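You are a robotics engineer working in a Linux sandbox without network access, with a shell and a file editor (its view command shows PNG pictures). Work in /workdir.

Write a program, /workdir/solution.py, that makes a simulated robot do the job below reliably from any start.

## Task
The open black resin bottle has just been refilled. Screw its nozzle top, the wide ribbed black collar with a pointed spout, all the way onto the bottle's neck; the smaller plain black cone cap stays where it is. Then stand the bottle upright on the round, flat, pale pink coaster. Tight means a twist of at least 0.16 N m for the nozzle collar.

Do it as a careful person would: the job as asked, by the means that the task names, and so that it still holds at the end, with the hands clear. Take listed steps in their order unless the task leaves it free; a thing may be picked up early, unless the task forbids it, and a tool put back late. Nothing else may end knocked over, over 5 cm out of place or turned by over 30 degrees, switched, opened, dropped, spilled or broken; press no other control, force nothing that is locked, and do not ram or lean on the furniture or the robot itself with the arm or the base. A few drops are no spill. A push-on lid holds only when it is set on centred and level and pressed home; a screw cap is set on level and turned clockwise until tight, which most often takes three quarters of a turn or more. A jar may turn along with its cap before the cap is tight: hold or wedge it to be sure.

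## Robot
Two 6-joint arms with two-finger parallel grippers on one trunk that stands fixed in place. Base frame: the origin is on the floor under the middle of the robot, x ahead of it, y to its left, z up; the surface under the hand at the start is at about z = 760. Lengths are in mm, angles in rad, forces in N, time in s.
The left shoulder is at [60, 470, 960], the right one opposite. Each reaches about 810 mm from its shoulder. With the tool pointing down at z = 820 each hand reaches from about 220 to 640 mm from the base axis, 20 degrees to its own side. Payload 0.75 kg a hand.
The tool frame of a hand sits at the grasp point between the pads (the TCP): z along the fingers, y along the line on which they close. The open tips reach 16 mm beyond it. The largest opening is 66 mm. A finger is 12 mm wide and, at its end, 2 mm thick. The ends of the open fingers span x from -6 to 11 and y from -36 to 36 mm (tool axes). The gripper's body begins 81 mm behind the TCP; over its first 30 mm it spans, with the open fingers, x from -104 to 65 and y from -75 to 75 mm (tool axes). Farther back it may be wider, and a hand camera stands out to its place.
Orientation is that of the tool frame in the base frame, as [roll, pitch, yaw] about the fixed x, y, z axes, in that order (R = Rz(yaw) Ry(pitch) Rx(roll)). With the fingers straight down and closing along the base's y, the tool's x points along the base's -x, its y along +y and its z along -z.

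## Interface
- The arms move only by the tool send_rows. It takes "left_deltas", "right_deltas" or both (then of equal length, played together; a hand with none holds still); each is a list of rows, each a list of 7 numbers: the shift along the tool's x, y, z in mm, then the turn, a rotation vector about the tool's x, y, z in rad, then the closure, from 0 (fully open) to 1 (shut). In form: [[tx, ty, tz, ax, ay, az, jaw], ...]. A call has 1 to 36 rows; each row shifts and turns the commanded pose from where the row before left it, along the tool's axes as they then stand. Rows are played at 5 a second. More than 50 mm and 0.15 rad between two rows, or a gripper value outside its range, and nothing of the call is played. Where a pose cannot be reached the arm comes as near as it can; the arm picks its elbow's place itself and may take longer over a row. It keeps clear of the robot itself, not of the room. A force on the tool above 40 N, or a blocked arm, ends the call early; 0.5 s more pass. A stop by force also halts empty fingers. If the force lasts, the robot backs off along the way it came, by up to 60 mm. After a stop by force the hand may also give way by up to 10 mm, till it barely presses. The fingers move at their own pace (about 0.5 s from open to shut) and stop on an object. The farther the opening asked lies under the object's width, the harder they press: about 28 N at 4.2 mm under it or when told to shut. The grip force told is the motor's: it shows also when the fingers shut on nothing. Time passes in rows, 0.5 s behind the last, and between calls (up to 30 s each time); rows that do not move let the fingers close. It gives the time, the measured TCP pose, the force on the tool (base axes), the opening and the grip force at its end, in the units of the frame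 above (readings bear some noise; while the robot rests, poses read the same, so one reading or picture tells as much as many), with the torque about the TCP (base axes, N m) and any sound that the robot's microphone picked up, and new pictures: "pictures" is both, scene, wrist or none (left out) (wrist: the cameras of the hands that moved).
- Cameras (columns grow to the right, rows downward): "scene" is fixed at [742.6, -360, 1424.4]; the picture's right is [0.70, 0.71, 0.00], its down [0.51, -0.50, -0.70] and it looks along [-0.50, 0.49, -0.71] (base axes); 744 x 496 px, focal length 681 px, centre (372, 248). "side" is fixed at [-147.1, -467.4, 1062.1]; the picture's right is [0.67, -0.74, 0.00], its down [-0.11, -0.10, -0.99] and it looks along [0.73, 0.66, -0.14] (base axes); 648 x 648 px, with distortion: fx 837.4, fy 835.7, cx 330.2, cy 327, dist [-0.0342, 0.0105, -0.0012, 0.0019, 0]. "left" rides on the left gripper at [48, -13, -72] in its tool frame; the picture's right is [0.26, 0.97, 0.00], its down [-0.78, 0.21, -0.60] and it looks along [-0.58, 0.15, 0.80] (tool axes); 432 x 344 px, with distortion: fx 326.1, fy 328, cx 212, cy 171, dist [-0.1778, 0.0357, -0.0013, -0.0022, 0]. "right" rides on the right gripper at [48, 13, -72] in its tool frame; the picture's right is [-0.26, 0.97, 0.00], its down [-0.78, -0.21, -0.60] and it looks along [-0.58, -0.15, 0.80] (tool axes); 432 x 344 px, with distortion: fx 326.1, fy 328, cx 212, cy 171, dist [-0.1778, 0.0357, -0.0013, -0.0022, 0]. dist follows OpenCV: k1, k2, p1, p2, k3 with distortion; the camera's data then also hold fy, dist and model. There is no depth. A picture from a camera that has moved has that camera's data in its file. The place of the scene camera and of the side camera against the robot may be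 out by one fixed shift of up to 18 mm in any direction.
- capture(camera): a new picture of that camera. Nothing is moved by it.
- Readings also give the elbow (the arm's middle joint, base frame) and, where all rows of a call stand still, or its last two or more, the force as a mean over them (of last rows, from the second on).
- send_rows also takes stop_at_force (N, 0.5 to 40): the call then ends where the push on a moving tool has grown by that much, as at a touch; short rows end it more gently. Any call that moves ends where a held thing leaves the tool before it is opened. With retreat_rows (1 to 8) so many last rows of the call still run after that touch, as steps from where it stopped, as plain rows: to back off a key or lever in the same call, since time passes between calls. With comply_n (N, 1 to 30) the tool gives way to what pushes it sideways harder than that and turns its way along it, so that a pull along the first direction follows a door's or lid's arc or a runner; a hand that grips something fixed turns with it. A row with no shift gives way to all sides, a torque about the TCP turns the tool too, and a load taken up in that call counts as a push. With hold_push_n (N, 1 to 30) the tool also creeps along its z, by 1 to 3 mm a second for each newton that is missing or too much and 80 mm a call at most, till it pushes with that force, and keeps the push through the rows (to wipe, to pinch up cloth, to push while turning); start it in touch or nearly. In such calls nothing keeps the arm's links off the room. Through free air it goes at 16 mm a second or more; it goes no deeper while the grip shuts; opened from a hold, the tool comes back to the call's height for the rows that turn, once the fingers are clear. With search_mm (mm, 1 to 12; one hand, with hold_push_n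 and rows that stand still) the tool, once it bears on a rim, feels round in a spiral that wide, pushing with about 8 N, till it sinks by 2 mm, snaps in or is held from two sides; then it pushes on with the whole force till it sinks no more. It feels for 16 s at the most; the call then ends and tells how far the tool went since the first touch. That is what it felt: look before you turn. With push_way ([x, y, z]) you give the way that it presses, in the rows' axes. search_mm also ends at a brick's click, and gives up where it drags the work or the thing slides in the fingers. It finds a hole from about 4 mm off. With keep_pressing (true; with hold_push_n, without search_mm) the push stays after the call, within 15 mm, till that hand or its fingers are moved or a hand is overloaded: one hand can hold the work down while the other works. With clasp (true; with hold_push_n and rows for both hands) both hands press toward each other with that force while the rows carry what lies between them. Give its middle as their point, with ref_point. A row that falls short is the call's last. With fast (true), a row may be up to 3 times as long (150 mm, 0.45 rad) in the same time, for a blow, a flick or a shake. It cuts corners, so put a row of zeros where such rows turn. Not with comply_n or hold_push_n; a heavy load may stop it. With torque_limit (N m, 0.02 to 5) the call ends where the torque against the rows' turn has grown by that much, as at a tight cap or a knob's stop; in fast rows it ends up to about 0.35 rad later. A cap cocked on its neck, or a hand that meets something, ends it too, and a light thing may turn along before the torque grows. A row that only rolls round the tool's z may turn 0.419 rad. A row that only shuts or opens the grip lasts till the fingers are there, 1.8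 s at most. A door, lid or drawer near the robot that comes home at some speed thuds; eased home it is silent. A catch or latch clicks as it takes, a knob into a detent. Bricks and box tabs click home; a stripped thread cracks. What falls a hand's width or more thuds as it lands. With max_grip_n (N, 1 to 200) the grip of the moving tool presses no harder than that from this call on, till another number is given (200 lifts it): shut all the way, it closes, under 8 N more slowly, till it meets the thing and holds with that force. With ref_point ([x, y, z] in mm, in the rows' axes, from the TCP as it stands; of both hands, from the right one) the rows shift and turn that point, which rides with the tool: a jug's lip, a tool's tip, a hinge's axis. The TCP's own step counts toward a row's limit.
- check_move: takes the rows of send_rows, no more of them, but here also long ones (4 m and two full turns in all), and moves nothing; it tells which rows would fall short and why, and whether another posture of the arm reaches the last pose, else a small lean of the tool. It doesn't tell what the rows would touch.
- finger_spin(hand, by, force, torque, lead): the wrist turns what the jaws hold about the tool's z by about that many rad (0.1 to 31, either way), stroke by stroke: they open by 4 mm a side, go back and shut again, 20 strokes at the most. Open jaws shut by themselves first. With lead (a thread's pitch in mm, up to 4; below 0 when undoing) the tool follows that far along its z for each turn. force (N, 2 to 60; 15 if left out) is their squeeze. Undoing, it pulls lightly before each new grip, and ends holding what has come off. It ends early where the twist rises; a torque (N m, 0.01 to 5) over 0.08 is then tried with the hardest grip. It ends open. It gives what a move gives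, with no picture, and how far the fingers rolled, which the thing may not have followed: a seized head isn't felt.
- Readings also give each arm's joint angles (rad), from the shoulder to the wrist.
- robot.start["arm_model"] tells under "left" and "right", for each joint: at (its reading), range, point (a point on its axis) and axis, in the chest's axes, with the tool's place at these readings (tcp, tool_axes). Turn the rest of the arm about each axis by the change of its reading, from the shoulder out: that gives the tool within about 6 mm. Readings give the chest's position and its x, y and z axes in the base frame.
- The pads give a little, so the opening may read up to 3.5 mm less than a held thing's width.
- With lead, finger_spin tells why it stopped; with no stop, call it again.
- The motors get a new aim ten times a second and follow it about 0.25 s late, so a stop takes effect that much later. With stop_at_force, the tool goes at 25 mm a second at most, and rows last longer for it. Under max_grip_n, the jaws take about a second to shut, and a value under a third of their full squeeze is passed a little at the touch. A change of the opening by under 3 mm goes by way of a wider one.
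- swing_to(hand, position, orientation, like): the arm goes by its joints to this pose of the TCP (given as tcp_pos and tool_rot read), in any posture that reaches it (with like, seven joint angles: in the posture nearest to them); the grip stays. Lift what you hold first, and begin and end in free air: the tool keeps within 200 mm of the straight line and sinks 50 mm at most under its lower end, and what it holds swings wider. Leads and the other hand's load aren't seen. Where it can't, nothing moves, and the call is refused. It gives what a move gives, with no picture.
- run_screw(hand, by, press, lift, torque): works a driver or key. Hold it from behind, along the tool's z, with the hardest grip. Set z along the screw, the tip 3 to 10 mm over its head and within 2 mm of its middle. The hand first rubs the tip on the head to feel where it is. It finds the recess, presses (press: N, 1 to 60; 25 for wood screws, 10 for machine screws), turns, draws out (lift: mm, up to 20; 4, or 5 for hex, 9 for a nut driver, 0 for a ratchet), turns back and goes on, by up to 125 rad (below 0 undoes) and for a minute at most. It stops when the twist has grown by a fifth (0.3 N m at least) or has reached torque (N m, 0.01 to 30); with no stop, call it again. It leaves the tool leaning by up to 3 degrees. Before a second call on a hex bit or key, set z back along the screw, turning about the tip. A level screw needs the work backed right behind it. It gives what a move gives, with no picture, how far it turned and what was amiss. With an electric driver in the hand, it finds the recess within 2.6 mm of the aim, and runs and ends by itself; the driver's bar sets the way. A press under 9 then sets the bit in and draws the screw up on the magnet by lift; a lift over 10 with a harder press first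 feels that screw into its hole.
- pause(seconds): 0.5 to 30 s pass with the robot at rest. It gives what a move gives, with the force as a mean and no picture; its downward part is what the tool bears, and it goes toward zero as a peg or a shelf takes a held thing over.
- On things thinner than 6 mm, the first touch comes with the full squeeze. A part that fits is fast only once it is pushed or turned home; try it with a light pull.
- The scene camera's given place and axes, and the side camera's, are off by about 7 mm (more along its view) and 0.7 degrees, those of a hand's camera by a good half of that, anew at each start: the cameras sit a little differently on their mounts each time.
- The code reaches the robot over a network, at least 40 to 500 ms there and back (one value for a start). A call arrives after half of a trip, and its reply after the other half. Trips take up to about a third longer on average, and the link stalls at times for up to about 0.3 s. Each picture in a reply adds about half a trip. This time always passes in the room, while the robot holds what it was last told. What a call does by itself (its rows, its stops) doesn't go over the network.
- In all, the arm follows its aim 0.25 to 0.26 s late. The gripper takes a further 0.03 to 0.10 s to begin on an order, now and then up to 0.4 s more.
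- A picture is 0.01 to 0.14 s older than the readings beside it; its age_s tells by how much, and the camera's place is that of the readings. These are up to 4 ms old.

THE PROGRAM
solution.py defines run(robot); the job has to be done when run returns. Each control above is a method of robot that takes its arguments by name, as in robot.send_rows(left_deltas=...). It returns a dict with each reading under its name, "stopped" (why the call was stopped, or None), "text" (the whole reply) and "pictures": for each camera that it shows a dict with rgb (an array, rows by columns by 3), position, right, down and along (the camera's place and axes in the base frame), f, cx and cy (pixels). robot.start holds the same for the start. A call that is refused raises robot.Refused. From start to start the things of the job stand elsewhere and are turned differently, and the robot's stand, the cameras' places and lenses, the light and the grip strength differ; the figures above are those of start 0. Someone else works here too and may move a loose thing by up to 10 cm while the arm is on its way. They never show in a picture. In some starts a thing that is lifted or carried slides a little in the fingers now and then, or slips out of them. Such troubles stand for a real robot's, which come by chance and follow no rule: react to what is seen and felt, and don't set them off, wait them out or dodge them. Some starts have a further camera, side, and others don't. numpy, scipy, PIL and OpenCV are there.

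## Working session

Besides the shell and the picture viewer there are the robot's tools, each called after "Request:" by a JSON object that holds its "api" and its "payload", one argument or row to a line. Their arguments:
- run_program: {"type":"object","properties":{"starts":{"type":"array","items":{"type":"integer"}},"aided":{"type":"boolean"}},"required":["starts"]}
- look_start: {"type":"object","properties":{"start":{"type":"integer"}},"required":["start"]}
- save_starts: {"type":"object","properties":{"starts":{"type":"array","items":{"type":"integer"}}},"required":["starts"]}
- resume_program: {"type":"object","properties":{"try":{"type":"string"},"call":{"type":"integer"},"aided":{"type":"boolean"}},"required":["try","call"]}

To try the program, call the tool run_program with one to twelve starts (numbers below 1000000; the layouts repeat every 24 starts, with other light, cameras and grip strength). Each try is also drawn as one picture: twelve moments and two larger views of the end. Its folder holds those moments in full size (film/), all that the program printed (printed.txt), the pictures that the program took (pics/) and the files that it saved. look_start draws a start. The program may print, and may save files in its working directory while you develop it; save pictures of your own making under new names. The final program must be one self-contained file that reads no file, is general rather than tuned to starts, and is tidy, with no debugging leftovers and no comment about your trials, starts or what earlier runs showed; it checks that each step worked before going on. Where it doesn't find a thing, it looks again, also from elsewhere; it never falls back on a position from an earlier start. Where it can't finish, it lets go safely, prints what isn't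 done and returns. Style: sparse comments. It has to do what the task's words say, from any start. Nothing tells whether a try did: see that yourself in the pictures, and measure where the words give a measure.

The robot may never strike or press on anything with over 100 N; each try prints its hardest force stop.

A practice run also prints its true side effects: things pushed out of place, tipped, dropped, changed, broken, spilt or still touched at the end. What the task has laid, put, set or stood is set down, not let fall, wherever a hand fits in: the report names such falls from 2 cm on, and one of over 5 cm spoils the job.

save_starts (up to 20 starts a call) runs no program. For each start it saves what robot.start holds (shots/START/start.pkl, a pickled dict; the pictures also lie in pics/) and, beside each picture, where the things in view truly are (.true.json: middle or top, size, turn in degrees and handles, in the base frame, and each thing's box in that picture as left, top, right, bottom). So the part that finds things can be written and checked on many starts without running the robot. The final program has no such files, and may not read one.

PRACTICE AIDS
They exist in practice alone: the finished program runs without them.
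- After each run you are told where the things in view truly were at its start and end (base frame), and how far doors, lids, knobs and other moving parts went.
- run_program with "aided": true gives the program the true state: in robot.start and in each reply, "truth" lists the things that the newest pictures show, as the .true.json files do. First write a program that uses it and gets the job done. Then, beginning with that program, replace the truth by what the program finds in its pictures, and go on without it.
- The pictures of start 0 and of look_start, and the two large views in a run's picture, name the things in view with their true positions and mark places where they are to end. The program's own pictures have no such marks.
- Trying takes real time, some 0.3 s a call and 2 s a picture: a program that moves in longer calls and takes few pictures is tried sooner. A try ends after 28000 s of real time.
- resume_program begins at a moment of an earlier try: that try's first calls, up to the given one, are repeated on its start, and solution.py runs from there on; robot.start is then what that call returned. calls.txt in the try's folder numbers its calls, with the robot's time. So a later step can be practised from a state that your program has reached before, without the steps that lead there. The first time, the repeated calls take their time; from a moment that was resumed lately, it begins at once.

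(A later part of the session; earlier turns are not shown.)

```bash
cd /workdir && ls && cat b.sh && wc -l src/*.py && cat dev/inject.py && cat src/10_base.py
```

```text
__pycache__
b.sh
dev
gm.py
kin0.py
mkold.py
mont.py
pics
pnp0.py
runs
shots
solution.py
src
start0
summ.py
v
cat /workdir/src/[1-9]*.py > /workdir/solution.py; python3 -m py_compile /workdir/solution.py
  392 src/10_base.py
  185 src/20_things.py
  146 src/30_rig.py
  359 src/40_bench.py
  246 src/50_job.py
   45 src/90_debug.py
 1373 total
def _which():
    return [tuple(round(v) for v in t['centre'][:2]) for t in _L.start.get('truth') or [] if t['name']=='resin bottle']
_m = Bench.measure; _n = [0]
def _measure(self, arm, views):
    if arm.load is NOZZLE and arm.held()[2, 3] > BENCH + 100 and _n[0] < 1 and _which() and _which()[0] not in ():
        _n[0] += 1; dbg('INJECT drop'); self.rig.grip(arm, 36); self.rig.grip(arm, 0)
    return _m(self, arm, views)
Bench.measure = _measure
"""Screws the nozzle top onto the resin bottle and stands the bottle on the coaster.

The wood grain of the bench ties all pictures together, which calibrates arms and cameras.
Things are located by fitting their outlines. One hand holds the bottle, the other screws.
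"""
from contextlib import suppress

import cv2
import numpy as np
from scipy import ndimage
from scipy.spatial import cKDTree
from scipy.spatial.transform import Rotation

BENCH = 760.0
UP = np.array([0.0, 0.0, 1.0])
MAP_CORNER = np.array([152.0, -648.0])
MAP_SIZE = (704, 1152)
CELLS = MAP_CORNER + np.stack(np.meshgrid(*map(np.arange, MAP_SIZE)), -1)


class Trouble(Exception):
    """A step did not work."""


def first(entry):
    return entry[0]


def unit(v):
    return v / np.maximum(np.linalg.norm(v, axis=-1, keepdims=True), 1e-9)


def turn(vector):
    return cv2.Rodrigues(np.asarray(vector, float))[0]


def turn_vector(matrix):
    return Rotation.from_matrix(matrix).as_rotvec()


def frame(axes, origin):
    pose = np.eye(4)
    pose[:3, :3], pose[:3, 3] = axes, origin
    return pose


def shifted(pose, shift):
    return frame(pose[:3, :3], pose[:3, 3] + shift)


def placed(pose, points):
    return np.asarray(points) @ pose[:3, :3].T + pose[:3, 3]


def nudged(pose, step):
    return frame(turn(step[3:]) @ pose[:3, :3], pose[:3, 3] + step[:3])


def gap(pose, origin):
    """The step that nudges origin to pose."""
    return np.r_[pose[:3, 3] - origin[:3, 3], turn_vector(pose[:3, :3] @ origin[:3, :3].T)]


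def standing(xy):
    return frame(np.eye(3), [xy[0], xy[1], BENCH])


def angle(a, b):
    return np.degrees(np.arccos(np.clip(unit(a) @ unit(b), -1, 1)))


def pointing(heading, pitch, roll=0.0):
    """Tool axes for fingers that dip by pitch toward heading (degrees)."""
    heading, pitch, roll = np.radians([heading, pitch, roll])
    return turn(UP * heading) @ turn([0, np.pi / 2 + pitch, 0]) @ turn(UP * roll)


def slopes(function, size, step=1e-5):
    value = function(np.zeros(size))
    return value, np.array([(function(d) - value) / step for d in np.eye(size) * step]).T


class Arm:
    """An arm as its motors read it, and as it truly stands."""

    # Expected spread of the errors: joint zeros, the arm's foot, the camera's mount.
    SPREAD = np.r_[.02, .02, .02, .07, .07, .07, 6, 6, 6, .008, .008, .008, 4, 4, 4, .006, .006, .006]
    # How far each joint rests off its aim after turning forward, and how much more after turning back.
    LAG = np.array([-2, 3, 3, -1.5, -4, -3]) / 1000
    PLAY = np.array([3.5, 38, 12, 4, 7, 6]) / 1000
    # With a straighter elbow, joint friction reads as a force that stops the arm.
    LEAST_BEND = 0.78

    def __init__(self, name, start):
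        model, chest = start["arm_model"][name], np.array(start["chest position"])
        self.name = name
        self.used = [j for j, axis in enumerate(model["axis"]) if any(axis)]
        self.at, self.limits = (np.array(model[key])[self.used] for key in ("at", "range"))
        self.points = np.array(model["point"])[self.used] + chest
        self.axes = unit(np.array(model["axis"])[self.used])
        self.home = frame(turn(turn_vector(np.array(model["tool_axes"]).T)), model["tcp"] + chest)
        self.shoulder = self.points[1]
        self.side = np.sign(self.shoulder[1])
        self.errors = np.zeros(len(self.SPREAD))
        self.jaw, self.load, self.grasp = 0.0, None, None
        self.read(start)
        self.aim, self.lag, self.play = self.q.copy(), self.LAG.copy(), self.PLAY.copy()
        self.mount = np.linalg.inv(self.chain(self.q)[0]) @ camera_pose(start["pictures"][name])

    def chain(self, q):
        """The tool's pose by the motors, and its Jacobian."""
        rot, shift, points, axes = np.eye(3), np.zeros(3), [], []
        for point, axis, by in zip(self.points, self.axes, q - self.at):
            points.append(rot @ point + shift)
            axes.append(rot @ axis)
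            rot = rot @ turn(axis * by)
            shift = points[-1] - rot @ point
        pose, axes = frame(rot, shift) @ self.home, np.array(axes)
        return pose, np.r_[np.cross(axes, pose[:3, 3] - np.array(points)).T, axes.T]

    def read(self, reply):
        """Takes over a reply; the finer pose reading sharpens the coarse joint readings."""
        q = np.array(reply[self.name + "_joint angles"])[self.used]
        told = frame(Rotation.from_euler("xyz", reply[self.name + "_tool_rot"]).as_matrix(),
                     reply[self.name + "_tcp_pos"])
        self.q = self.sharpened(q, told)
        self.opening = reply[self.name + "_opening"]

    def sharpened(self, q, told):
        pose, jacobian = self.chain(q)
        weight = np.repeat([1 / 0.08, 1 / 0.0005], 3)
        rows = np.r_[jacobian * weight[:, None], np.eye(6) / 0.001]
        return q + np.linalg.lstsq(rows, np.r_[gap(told, pose) * weight, np.zeros(6)], rcond=None)[0]

    def tool(self, q=None, errors=None):
        q = self.q if q is None else q
        errors = self.errors if errors is None else errors
        foot = nudged(frame(np.eye(3), self.shoulder), errors[6:12])
        return foot @ shifted(self.chain(q + errors[:6])[0], -self.shoulder)

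    def held(self):
        return self.tool() @ np.linalg.inv(self.grasp)

    def camera(self, q, errors=None):
        errors = self.errors if errors is None else errors
        return self.tool(q, errors) @ nudged(self.mount, errors[12:18])

    def solve(self, pose, seed=None):
        """Joint readings at which the tool truly has this pose, or None."""
        q = self.guess(pose) if seed is None else seed.copy()
        weight = np.repeat([1.0, 200.0], 3)
        for _ in range(40):
            miss = gap(pose, self.tool(q)) * weight
            if np.abs(miss).max() < 0.02:
                inside = (q > self.limits[:, 0] + 0.04) & (q < self.limits[:, 1] - 0.04)
                return q if inside.all() and q[2] > self.LEAST_BEND else None
            jacobian = self.chain(q + self.errors[:6])[1] * weight[:, None]
            step = np.linalg.solve(jacobian.T @ jacobian + 4 * np.eye(6), jacobian.T @ miss)
            q = q + step * min(1, 0.4 / np.abs(step).max())
        return None

    def guess(self, pose):
        wrist = pose[:3, 3] - 200 * pose[:3, 2] - self.shoulder
        bend = np.arccos(min(np.linalg.norm(wrist) / 606, 0.99))
        lean = np.arctan2(np.hypot(*wrist[:2]), wrist[2]) - bend - 0.196
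        q = np.array([-self.side * np.arctan2(wrist[1], wrist[0]), lean, 2 * bend + 0.196, 0, 0, 0])
        rest = self.chain(q)[0][:3, :3].T @ pose[:3, :3]
        way = 1 if rest[0, 2] >= 0 else -1
        q[3] = -self.side * np.arctan2(way * rest[1, 2], way * rest[0, 2])
        q[4] = way * np.arccos(np.clip(rest[2, 2], -1, 1))
        q[5] = -self.side * turn_vector(self.chain(q)[0][:3, :3].T @ pose[:3, :3])[2]
        return q - self.errors[:6]

    def heading(self, point):
        return np.degrees(np.arctan2(point[1] - self.shoulder[1], point[0] - self.shoulder[0]))

    def distance(self, points):
        return np.linalg.norm(np.asarray(points)[..., :2] - self.shoulder[:2], axis=-1)


def camera_pose(picture):
    axes = np.array([picture["right"], picture["down"], picture["along"]]).T
    return frame(turn(turn_vector(axes)), picture["position"])


def blurred(image, sigma):
    return cv2.GaussianBlur(image.astype(np.float32), (0, 0), sigma)


def sample(image, pixels):
    return ndimage.map_coordinates(image, [pixels[..., 1], pixels[..., 0]], order=1, mode="nearest")


class View:
    """A picture and the best known pose of its camera."""

    def __init__(self, name, picture, arm=None):
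        self.name, self.arm = name, arm
        self.rgb = np.asarray(picture["rgb"], np.uint8)
        self.size = np.array(self.rgb.shape[1::-1])
        self.focal = np.array([picture["f"], picture.get("fy", picture["f"])], float)
        self.centre = np.array([picture["cx"], picture["cy"]]) - 0.5
        self.dist = np.array(picture.get("dist", np.zeros(5)), float)
        self.told = self.pose = camera_pose(picture)
        if arm:
            self.q = arm.sharpened(arm.q, self.told @ np.linalg.inv(arm.mount))
            self.pose = arm.camera(self.q)
        red, _, blue = cv2.split(blurred(self.rgb, 1.5) + 3)
        self.wood = (red > 1.1 * blue) & (red > 0.4 * np.percentile(red, 90))
        self.dark, self.pale = self.contrasts(np.log(red / blue))
        self.grain = self.bare = None

    def contrasts(self, warmth):
        """Two images that are about 1 on wood, and under 0.4 on black and on pale things."""
        wood = self.wood if self.wood.sum() > 2000 else np.ones_like(self.wood)
        usual = np.percentile(self.rgb[wood], 60, axis=0) + 1
        wood = wood & (warmth > 0.7 * np.median(warmth[wood]))
        colour = blurred(self.rgb, 0.7) + 1
        sums = np.dstack([colour * wood[..., None], wood])
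        sums = blurred(cv2.resize(sums, None, fx=1 / 8, fy=1 / 8, interpolation=cv2.INTER_AREA), 4)
        sums = sums + 0.01 * np.r_[usual, 1]
        red, _, blue = cv2.split(colour / cv2.resize(sums[..., :3] / sums[..., 3:], tuple(self.size)))
        dark = (self.rgb[..., 0] + 1.0) / usual[0]
        pale = np.where(dark < 0.25, 0.5, np.minimum(blue ** -2, np.where(red < 0.8 * blue, 0.44, 1.2)))
        return dark.astype(np.float32), pale.astype(np.float32)

    def project(self, points):
        local = (points - self.pose[:3, 3]) @ self.pose[:3, :3]
        x, y = (np.clip(local[..., k] / np.maximum(local[..., 2], 1e-3), -5, 5) for k in (0, 1))
        k1, k2, p1, p2, k3 = self.dist
        r = np.minimum(x * x + y * y, 2.0)
        gain = 1 + r * (k1 + r * (k2 + r * k3))
        return self.centre + self.focal * np.stack([x * gain + 2 * p1 * x * y + p2 * (r + 2 * x * x),
                                                    y * gain + 2 * p2 * x * y + p1 * (r + 2 * y * y)], -1)

    def shows(self, pixels, margin=2):
        return ((pixels >= margin) & (pixels <= self.size - 1 - margin)).all(-1)

    def rays(self, cells):
        points = np.c_[cells + MAP_CORNER, np.full(len(cells), BENCH)]
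        return unit((points - self.pose[:3, 3]) @ self.pose[:3, :3])

    def flatten(self):
        """Draws the wood grain as seen from straight above, one pixel to the millimetre."""
        x, y = (MAP_CORNER[k] + 1.5 + 4 * np.arange(MAP_SIZE[k] // 4) for k in (0, 1))
        points = np.stack([*np.meshgrid(x, y), np.full((len(y), len(x)), BENCH)], -1)
        steep = unit(self.pose[:3, 3] - points)[..., 2] > 0.35
        pixels = cv2.resize(self.project(points).astype(np.float32), MAP_SIZE)
        wood = cv2.erode(self.wood.astype(np.uint8), np.ones((7, 7), np.uint8), borderValue=0)
        self.bare = cv2.remap(wood, pixels, None, cv2.INTER_NEAREST) & cv2.resize(steep.astype(np.uint8), MAP_SIZE)
        grey = self.rgb.mean(2, dtype=np.float32)
        excess = self.focal[0] / (self.pose[2, 3] - BENCH)
        if excess > 1.5:
            grey = blurred(grey, 0.4 * min(excess, 5))
        grey = np.log(cv2.remap(grey, pixels, None, cv2.INTER_CUBIC).clip(0) + 5)
        mask = self.bare.astype(np.float32)

        def blur(image, sigma):
            return blurred(image * mask, sigma) / (blurred(mask, sigma) + 1e-6)

        grain = blur(grey, 0.8) - blur(grey, 5)
        grain *= mask / np.sqrt(blur(grain ** 2, 8) + 1e-5)
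        self.grain = np.clip(128 + 40 * grain, 0, 255).astype(np.uint8)


def on_bench(rays, pose):
    ways = rays @ pose[:3, :3].T
    return pose[:3, 3] + ways * (BENCH - pose[2, 3]) / np.minimum(ways[:, 2:], -0.05)


def likeness(a, b, window):
    a, b = a.astype(np.float32) - 128, b.astype(np.float32) - 128
    ab, aa, bb = (cv2.blur(image, (window, window)) for image in (a * b, a * a, b * b))
    return ab / np.sqrt(np.maximum(aa * bb, 1e5))


class Calibration:
    """Adjusts cameras and arms until all pictures agree on the bench's grain."""

    def __init__(self, arms):
        self.arms, self.views, self.links = arms, [], []

    def rebuild(self, views):
        self.views, self.links = self.views + views, []
        self.link_by_features()
        self.adjust([40, 20, 10, 5, 3, 2, 1, 1])
        self.links = []
        for k, view in enumerate(self.views):
            view.flatten()
            self.link_by_flow(view, self.views[:k], 8)
        self.adjust([1, 0.5, 0.5, 0.5])

    def add(self, view):
        view.flatten()
        if self.link_by_flow(view, self.views, 4):
            self.views = self.views[:16] + self.views[16:][-19:] + [view]
            self.links = [link for link in self.links if link[0] in self.views and link[1] in self.views]
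            self.adjust([3, 1, 0.5])

    def ties(self, arm):
        """How many of this arm's pictures agree with others."""
        return len({id(view) for a, b, rays_a, rays_b in self.links for view in (a, b) if view.arm is arm
                    and np.median(np.abs(self.mismatch(a.pose, b.pose, rays_a, rays_b))) < 0.4})

    def link_by_features(self):
        sift, matcher, known = cv2.SIFT_create(1500, 3, 0.02, 20), cv2.BFMatcher(), []
        for view in self.views:
            view.flatten()
            keys, marks = sift.detectAndCompute(view.grain, view.bare)
            if len(keys) < 30:
                continue
            cells = np.array([key.pt for key in keys])
            for other, other_cells, other_marks in known:
                pairs = np.array([(m.queryIdx, m.trainIdx) for m, n in matcher.knnMatch(marks, other_marks, 2)
                                  if m.distance < 0.8 * n.distance], int).reshape(-1, 2)
                here, there = cells[pairs[:, 0]], other_cells[pairs[:, 1]]
                near = np.linalg.norm(here - there, axis=1) < 80
                self.link(view, other, here[near], there[near], 2.0)
            known.append((view, cells, marks))

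    def link_by_flow(self, view, others, most):
        made = 0
        for other in sorted(others, key=lambda o: -np.count_nonzero((o.bare & view.bare)[::8, ::8])):
            shared = cv2.erode(view.bare & other.bare, np.ones((15, 15), np.uint8))
            spacing = int(np.clip(np.sqrt(np.count_nonzero(shared) / 300), 6, 20))
            here = (np.argwhere(shared[::spacing, ::spacing])[:, ::-1] * spacing).astype(np.float32, order="C")
            if len(here) < 20 or made == most:
                break
            there, found, error = cv2.calcOpticalFlowPyrLK(view.grain, other.grain, here, None,
                                                           winSize=(21, 21), maxLevel=2)
            good = (found[:, 0] > 0) & (error[:, 0] < 25) & (np.linalg.norm(there - here, axis=1) < 12)
            made += self.link(view, other, here[good], there[good], 0.8)
        return made

    def link(self, view, other, here, there, tolerance):
        if len(here) < 16:
            return False
        agree = cv2.findHomography(here, there, cv2.RANSAC, tolerance)[1][:, 0] > 0
        if agree.sum() < 16:
            return False
        self.links.append((view, other, view.rays(here[agree]), other.rays(there[agree])))
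        return True

    @staticmethod
    def mismatch(pose_a, pose_b, rays_a, rays_b):
        a, b = on_bench(rays_a, pose_a), on_bench(rays_b, pose_b)
        blur = np.hypot(*(((p - pose[:3, 3]) ** 2).sum(1) / (pose[2, 3] - BENCH)
                          for p, pose in ((a, pose_a), (b, pose_b))))
        return ((a - b)[:, :2] * 400 / blur[:, None]).ravel()

    def adjust(self, tolerances):
        count, size = len(self.views), len(Arm.SPREAD)
        slot = {view: 6 * k + np.arange(6) for k, view in enumerate(self.views)}
        slot.update({arm: 6 * count + size * k + np.arange(size) for k, arm in enumerate(self.arms)})
        total = 6 * count + size * len(self.arms)

        def include(index, miss, jacobian, weight):
            normal[np.ix_(index, index)] += jacobian.T @ (jacobian * weight[:, None])
            pull[index] -= jacobian.T @ (weight * miss)

        for tolerance in tolerances:
            normal, pull = np.zeros((total, total)), np.zeros(total)
            for a, b, rays_a, rays_b in self.links:
                miss, jacobian = slopes(lambda d: self.mismatch(nudged(a.pose, d[:6]), nudged(b.pose, d[6:]),
                                                                rays_a, rays_b), 12)
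                include(np.r_[slot[a], slot[b]], miss, jacobian, 2 / (tolerance + miss ** 2 / tolerance) ** 2)
            for view in self.views:
                arm = view.arm
                if arm:
                    miss, jacobian = slopes(lambda d: gap(nudged(view.pose, d[:6]),
                                                          arm.camera(view.q, arm.errors + d[6:])), 6 + size)
                    weight = np.repeat([0.3, 0.001], 3) ** -2
                    include(np.r_[slot[view], slot[arm]], miss, jacobian, weight / (1 + weight @ miss ** 2 / 30))
                else:
                    include(slot[view], gap(view.pose, view.told), np.eye(6), np.repeat([11, 0.008], 3) ** -2)
            for arm in self.arms:
                include(slot[arm], arm.errors, np.eye(size), Arm.SPREAD ** -2)
            step = np.linalg.solve(normal, pull)
            for view in self.views:
                view.pose = nudged(view.pose, step[slot[view]])
            for arm in self.arms:
                arm.errors = arm.errors + step[slot[arm]]

    def bare_bench(self):
        """Map of where pictures from different places show the same grain."""
        votes = np.zeros(MAP_SIZE[::-1], int)
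        for k, view in enumerate(self.views):
            view.flatten()
            for other in self.views[:k]:
                if np.linalg.norm(gap(view.pose, other.pose)[:3]) > 80:
                    votes += (likeness(view.grain, other.grain, 15) > 0.65) & (view.bare & other.bare > 0)
        return votes >= 2
```

```bash
cd /workdir && cat src/20_things.py src/30_rig.py
```

```text
class Shape:
    """A round thing: its profile as (radius, height) from foot to top, and how its axis dips when it lies."""

    def __init__(self, name, profile, black=True, dip=0):
        self.name, self.black, self.dip = name, black, dip
        self.profile = np.array(profile, float)
        self.radius, self.height = self.profile.max(0)
        around = np.linspace(0, 2 * np.pi, 60, endpoint=False)
        self.spokes = np.c_[np.cos(around), np.sin(around), 0 * around]
        self.rings = self.profile[:, :1, None] * self.spokes + self.profile[:, 1:, None] * UP
        self.cloud = np.concatenate([np.interp(z, *self.profile.T[::-1]) * self.spokes[::4] + z * UP
                                     for z in np.linspace(0, self.height, 16)])

    def clearance(self, pose):
        return placed(pose, self.rings)[..., 2].min() - BENCH

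    def resting(self, place, axes):
        pose = frame(axes, place[:3, 3] - 0.35 * self.height * axes[:, 2])
        return shifted(pose, -self.clearance(pose) * UP)

    def contrast(self, view):
        return view.dark if self.black else view.pale

    def mask(self, view, pose, zoom=1):
        rings = ((view.project(placed(pose, self.rings)) + 0.5) * zoom - 0.5) * 16
        mask = np.zeros(view.size[::-1] * zoom, np.uint8)
        for k in range(len(rings) - 1):
            hull = cv2.convexHull(np.round(rings[k:k + 2].reshape(-1, 2)).astype(np.int32))
            cv2.fillConvexPoly(mask, hull, 1, shift=4)
        return mask

    def outline(self, view, pose):
        """Points on the outline: in space, in the picture, and their outward ways there."""
        eye = (view.pose[:3, 3] - pose[:3, 3]) @ pose[:3, :3]
        sides = np.diff(np.r_[[[0, 0]], self.profile, [[0, self.height]]], axis=0)
        normals = unit(sides[:, ::-1] * [1, -1])
        points, outward = [], []
        for k, ring in enumerate(self.rings):
            below, above = (n[0] * self.spokes + n[1] * UP for n in normals[k:k + 2])
            rim = (below * (eye - ring)).sum(1) * (above * (eye - ring)).sum(1) < 0
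            way = unit(np.cross(np.cross(UP, self.spokes), eye - ring))
            way *= np.sign((way * (below + above)).sum(1))[:, None]
            rim &= np.arange(len(ring)) % max(1, round(14 / self.profile[k, 0])) == 0
            points += list(ring[rim])
            outward += list(way[rim])
        for (radius, z), side, normal in zip(self.profile, sides[1:-1], normals[1:-1]):
            cosine = (normal[0] * radius + normal[1] * (z - eye[2])) / max(normal[0] * np.hypot(*eye[:2]), 1e-6)
            count = int(np.linalg.norm(side) / 2)
            for way in (-1, 1) if abs(cosine) < 1 else ():
                bearing = np.arctan2(eye[1], eye[0]) + way * np.arccos(cosine)
                spoke = np.array([np.cos(bearing), np.sin(bearing), 0])
                points += [(radius + side[0] * t) * spoke + (z + side[1] * t) * UP
                           for t in (np.arange(count) + 0.5) / max(count, 1)]
                outward += [normal[0] * spoke + normal[1] * UP] * count
        points = placed(pose, np.reshape(points, (-1, 3)))
        pixels = view.project(points)
        ways = unit(view.project(points + 0.1 * np.reshape(outward, (-1, 3)) @ pose[:3, :3].T) - pixels)
        outer = (sample(self.mask(view, pose, 2), (pixels + 1.5 * ways) * 2 + 0.5) == 0) | ~view.shows(pixels)
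        return points[outer], pixels[outer], ways[outer]

    def edges(self, view, image, pixels, ways, reach):
        """How far outward of each outline point the picture's edge lies, and whether there is one."""
        offsets = np.arange(-reach - 3, reach + 3.01, 0.5)
        spots = pixels[:, None] + offsets[:, None] * ways[:, None]
        along = ways[:, None, ::-1] * [1, -1]
        values = sum(sample(image, spots + k * along) for k in (-1, 0, 1)) / 3
        inner, outer = values[:, :-10], values[:, 10:]
        rise = values[:, 7:-3] - values[:, 3:-7]
        valid = (inner < 0.45) & (outer - inner > 0.14) & (outer > 1.8 * inner) & view.shows(spots[:, 5:-5], 3)
        peak = valid[:, 1:-1] & (rise[:, 1:-1] >= rise[:, :-2]) & (rise[:, 1:-1] > rise[:, 2:])
        merit = peak * rise[:, 1:-1] / (1 + (offsets[6:-6] / reach) ** 2)
        best, each = merit.argmax(1), np.arange(len(pixels))
        before, top, after = (rise[each, best + k] for k in range(3))
        fine = 0.25 * (after - before) / np.maximum(2 * top - before - after, 1e-6)
        return offsets[best + 6] + np.clip(fine, -0.5, 0.5), merit[each, best] > 0.04

    def fit(self, views, pose, spread=(20, 20, 0, 0, 0, 0), reaches=(6, 4, 2.5, 1.5, 1, 0.5), axes=np.eye(3)):
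        """Moves pose, as far as spread allows along and about axes, until the outline lies on the edges."""
        start, images = pose, [self.contrast(view) for view in views]
        axes = np.kron(np.eye(2), axes)
        prior = axes @ np.diag(np.maximum(spread, 1e-5) ** -2.0) @ axes.T
        for reach in reaches:
            normal, pull = prior.copy(), -prior @ gap(pose, start)
            for view, image in zip(views, images):
                points, pixels, ways = self.outline(view, pose)
                if not view.shows(pixels).any():
                    continue
                scale = view.focal[0] / np.linalg.norm(points.mean(0) - view.pose[:3, 3])
                offset, found = self.edges(view, image, pixels, ways, max(2, round(reach * scale)))
                levers = points - pose[:3, 3]
                jacobian = slopes(lambda d: (view.project(points + d[:3] + np.cross(d[3:], levers)) * ways).sum(1), 6)[1]
                noise = np.hypot(0.7, 0.7 * scale)
                weight = found / (1 + (offset / max(0.7, 0.5 * reach * scale)) ** 2) ** 2 / noise ** 2
                normal += jacobian.T @ (jacobian * weight[:, None])
                pull += jacobian.T @ (weight * offset)
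            pose = nudged(pose, np.linalg.solve(normal, pull))
        return pose

    def evidence(self, view, pose):
        """The shares of the outline that the picture confirms and that it contradicts."""
        points, pixels, ways = self.outline(view, pose)
        shown = view.shows(pixels, 4)
        if not shown.any():
            return 0.0, 0.0
        image = self.contrast(view)
        scale = view.focal[0] / np.linalg.norm(points.mean(0) - view.pose[:3, 3])
        slack = max(0.9, 0.8 * scale)
        offset, found = self.edges(view, image, pixels, ways, round(2 * slack))
        good = shown & found & (np.abs(offset) < slack)
        bad = shown & ~good & (sample(image, pixels - (slack + 1) * ways) > 0.6)
        return good.mean(), bad.mean()

    def merit(self, views, pose):
        doubt = 2 if self.black else 1
        return sum(max(good - doubt * bad, -0.5) for good, bad in (self.evidence(view, pose) for view in views))

    def filled(self, view, points):
        pixels = view.project(points)
        return np.where(view.shows(pixels), np.clip(2 - sample(self.contrast(view), pixels) / 0.3, 0, 1), 0.5)

    def standing_score(self, view, feet, _):
        toward = unit((view.pose[:3, 3] - feet) * [1, 1, 0])
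        spokes = [np.cos(bearing) * toward + np.sin(bearing) * np.cross(UP, toward)
                  for bearing in np.linspace(-1, 1, 9) * (1.6 if self.black else 2.8)]
        inner, outer = (self.filled(view, feet + 3 * UP + (self.radius + by) * np.array(spokes)) for by in (-3, 4))
        spine = [self.filled(view, feet + z * UP) for z in np.linspace(0.1, 0.9, 6) * self.height]
        return np.mean(inner - outer, 0) * np.mean(spine, 0)

    def lying_score(self, view, feet, axis):
        across, score = unit(np.cross(axis, view.pose[:3, 3] - feet)), 0
        for z in np.linspace(0.06, 0.9, 8) * self.height:
            radius = np.interp(z, *self.profile.T[::-1])
            for by, sign in ((max(radius - 3, 0), 1), (radius + 5, -1)):
                score += sign * sum(self.filled(view, feet + z * axis + way * by * across) for way in (-1, 1)) / 16
        return score

    def candidates(self, view, lying):
        """Poses in which this thing may stand or lie, by one picture."""
        cells = CELLS[::3, ::3]
        middles = np.dstack([cells, np.full(cells.shape[:2], BENCH + (self.radius if lying else 0.2 * self.height))])
        filled = self.filled(view, middles)
        likely = (filled > 0.55) & (ndimage.minimum_filter(filled, int(1.5 * self.radius)) < 0.1)
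        turns = [pointing(heading, self.dip) for heading in range(0, 360, 10)] if lying else [np.eye(3)]
        scores = np.zeros((len(turns), *likely.shape))
        for score, axes in zip(scores, turns):
            feet = middles[likely] - 0.2 * self.height * axes[:, 2]
            score[likely] = (self.lying_score if lying else self.standing_score)(view, feet, axes[:, 2])
        score, best = scores.max(0), scores.argmax(0)
        peaks = map(tuple, np.argwhere((score == ndimage.maximum_filter(score, 9)) & (score > 0.35)))
        return [frame(turns[best[peak]], middles[peak] - 0.2 * self.height * turns[best[peak]][:, 2])
                for peak in sorted(peaks, key=lambda peak: -score[peak])[:4]]

    def refit(self, views, pose, reaches=(6, 4, 2.5, 1.5, 1, 0.5)):
        """The merit and the pose that fits best near this one, with a leaning toward standing upright."""
        fits = []
        if pose[2, 2] > 0.9:
            fits.append((1.0, self.fit(views, frame(np.eye(3), pose[:3, 3]), reaches=reaches)))
        if pose[2, 2] < 0.9 or self.black and len(views) > 1:
            fits.append((0.8 if fits else 1.0, self.fit(views, pose, (20, 20, 2, 0.1, 0.1, 0.3), reaches)))
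        return max(((weight * self.merit(views, fit), fit) for weight, fit in fits), key=first)

    def search(self, views, earlier):
        """The merit and the pose that these pictures support best, leaving out what the earlier ones show too."""
        fits = [(0, None)]
        for lying in (False, True):
            found = [self.refit([view], pose, (5, 2.5, 1)) for view in views for pose in self.candidates(view, lying)]
            poses = []
            for _, pose in sorted(found, key=first, reverse=True):
                if len(poses) < 4 and all(np.linalg.norm(pose - other) > 8 for other in poses):
                    poses.append(pose)
            fits += [fit for fit in (self.refit(views, pose, (4, 2.5, 1.5, 1)) for pose in poses)
                     if all(self.merit([view], fit[1]) < 0.2 for view in earlier)]
            best = max(fits, key=first)
            if best[0] > 0.3 * len(views) or not self.black:
                break
        return best


BOTTLE = Shape("bottle", [(19.3, 0), (20.1, 2.5), (20.1, 77.2), (19.1, 80.3), (17, 82.5), (11.1, 89), (11.1, 103)])
NOZZLE = Shape("nozzle top", [(14.1, 0), (14.1, 22.1), (8.6, 24.5), (8.6, 30.8), (9.7, 31.4), (9.7, 33),
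                              (7.2, 35), (2, 67.3)], dip=15)
CLOSED_BOTTLE = Shape("closed bottle", np.r_[BOTTLE.profile[:-2], [[12, 88]], NOZZLE.profile + [0, 88.5]])
COASTER = Shape("coaster", [(44.7, 4.5), (44.7, 6)], black=False)


SHOULDER, ROLL = np.eye(6)[[1, 5]]


class Rig:
    """Moves the arms by their true poses and takes pictures."""

    BACK_OFF = np.array([7, 18, 10, 12, 12, 10]) / 1000

    def __init__(self, robot):
        self.robot, self.reply = robot, robot.start
        self.arms = {name: Arm(name, robot.start) for name in ("left", "right")}
        self.calibration = Calibration(list(self.arms.values()))
        self.first = {name: View(name, picture, self.arms.get(name))
                      for name, picture in robot.start["pictures"].items()}
        self.fixed = [name for name in self.first if name not in self.arms]

    def look(self, name, calibrate=True):
        view = View(name, self.robot.capture(camera=name)["pictures"][name], self.arms.get(name))
        if not view.arm:
            view.pose = self.first[name].pose
        elif calibrate:
            self.calibration.add(view)
        return view

    def take(self, reply):
        self.reply = reply
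        for arm in self.arms.values():
            arm.read(reply)
        return reply

    @staticmethod
    def rows(arm, aims):
        rows = []
        for aim in aims:
            way = arm.chain((aim + arm.aim) / 2)[1] @ (aim - arm.aim)
            count = int(max(np.linalg.norm(way[:3]) / 46, np.linalg.norm(way[3:]) / 0.14)) + 1
            for between in np.linspace(arm.aim, aim, count + 1)[1:]:
                step = np.linalg.inv(arm.chain(arm.aim)[0]) @ arm.chain(between)[0]
                rows.append(np.round([*step[:3, 3], *turn_vector(step[:3, :3]), arm.jaw], 7).tolist())
                arm.aim = between
        return rows

    def play(self, paths, **options):
        """Sends each arm's aim through its joint values; tells whether all rows were played."""
        rows = {arm: self.rows(arm, aims) for arm, aims in paths.items()}
        length = max(map(len, rows.values()))
        rows = {arm.name + "_deltas": own + [[0] * 6 + [arm.jaw]] * (length - len(own)) for arm, own in rows.items()}
        for first in range(0, length, 36):
            reply = self.take(self.robot.send_rows(**{key: own[first:first + 36] for key, own in rows.items()},
                                                   **options))
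            if reply["stopped"] or any("out of reach" in key for key in reply):
                for arm in paths:
                    arm.aim = arm.q.copy()
                return False
        return True

    @staticmethod
    def lead(arm, path):
        """Aims that lead each joint along its path by as much as it lags."""
        q, lag, aims = arm.q, arm.q - arm.aim, []
        for target in path:
            q, lag = target, np.clip(lag - 6 * (target - q), arm.lag, arm.lag + arm.play)
            aims.append(q - lag)
        return aims

    @staticmethod
    def joints(arm, pose, seed):
        q = arm.solve(pose, seed)
        if q is None:
            raise Trouble(f"the {arm.name} hand cannot reach {np.round(pose[:3, 3])}")
        return q

    def line(self, arm, poses, step):
        """Aims that carry the tool straight through these true poses."""
        q, path = arm.q, []
        for pose in poses:
            origin = arm.tool(q)
            way = gap(pose, origin)
            count = int(max(np.linalg.norm(way[:3]) / step, np.linalg.norm(way[3:]) / min(0.11, step / 60))) + 1
            for share in np.arange(1, count + 1) / count:
                q = self.joints(arm, nudged(origin, way * share), q)
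                path.append(q)
        return self.lead(arm, path)

    def drive(self, arm, aims, **options):
        if not self.play({arm: aims}, **options):
            raise Trouble(f"the {arm.name} hand was stopped: {self.reply['stopped'] or 'out of reach'}")

    def move(self, arm, *poses, step=20, **options):
        self.drive(arm, self.line(arm, poses, step), **options)

    def settle(self, arm, pose, within=1.0):
        """Backs off and comes again, all joints turning forward, until the tool rests at this pose."""
        q, back = self.joints(arm, pose, arm.q), arm.play + self.BACK_OFF
        for attempt in range(7):
            self.drive(arm, [q - arm.lag - back * share for share in (.5, 1, 1, .8, .6, .4, .2, .1, 0)])
            arm.lag += (arm.q - q) / (1.5 + 0.7 * attempt)
            miss = gap(arm.tool(), pose)
            dbg('   settle', arm.name, miss * [1, 1, 1, 57, 57, 57], (arm.q - arm.aim) * 1000)
            if np.linalg.norm(miss * [1, 1, 0.4, 30, 30, 10]) < within * 1.18 ** attempt:
                return
        raise Trouble(f"the {arm.name} hand does not come to rest where it should")

    def swing(self, arm, q):
        pose, like = arm.chain(q)[0], np.zeros(7)
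        like[arm.used] = q
        reply = self.take(self.robot.swing_to(
            hand=arm.name, position=pose[:3, 3].tolist(), like=like.tolist(),
            orientation=Rotation.from_matrix(pose[:3, :3]).as_euler("xyz").tolist()))
        arm.aim, arm.lag, arm.play = arm.q.copy() if reply["stopped"] else q, arm.LAG.copy(), arm.PLAY.copy()
        if reply["stopped"]:
            raise Trouble(f"the {arm.name} hand was stopped: {reply['stopped']}")

    @staticmethod
    def ascent(arm, q):
        """The path on which the shoulder alone lifts the hand over everything on the bench."""
        path = [q]
        while arm.tool(path[-1])[2, 3] < BENCH + 200 and len(path) < 25:
            path.append(path[-1] - 0.035 * SHOULDER)
        return path

    def rise(self, arm):
        path = self.ascent(arm, arm.q)[1:]
        if path:
            self.drive(arm, self.lead(arm, path))

    def glide(self, arm, q):
        """Like a swing, but in rows."""
        path = np.linspace(arm.q, q, int(np.abs(q - arm.q).max() / 0.08) + 2)[1:]
        self.drive(arm, self.lead(arm, [self.ascent(arm, on_way)[-1] for on_way in path]))

    def travel(self, arm, q, make_room=lambda: None):
        path = self.ascent(arm, q)[::-1]
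        self.rise(arm)
        try:
            self.swing(arm, path[0] - 0.02 * SHOULDER)
        except self.robot.Refused:
            make_room()
            self.glide(arm, path[0] - 0.02 * SHOULDER)
        self.drive(arm, self.lead(arm, path + path[-1:]))

    def grip(self, arm, opening, **options):
        arm.jaw = 1 - opening / 66
        self.drive(arm, [arm.aim] * 3, **options)
```

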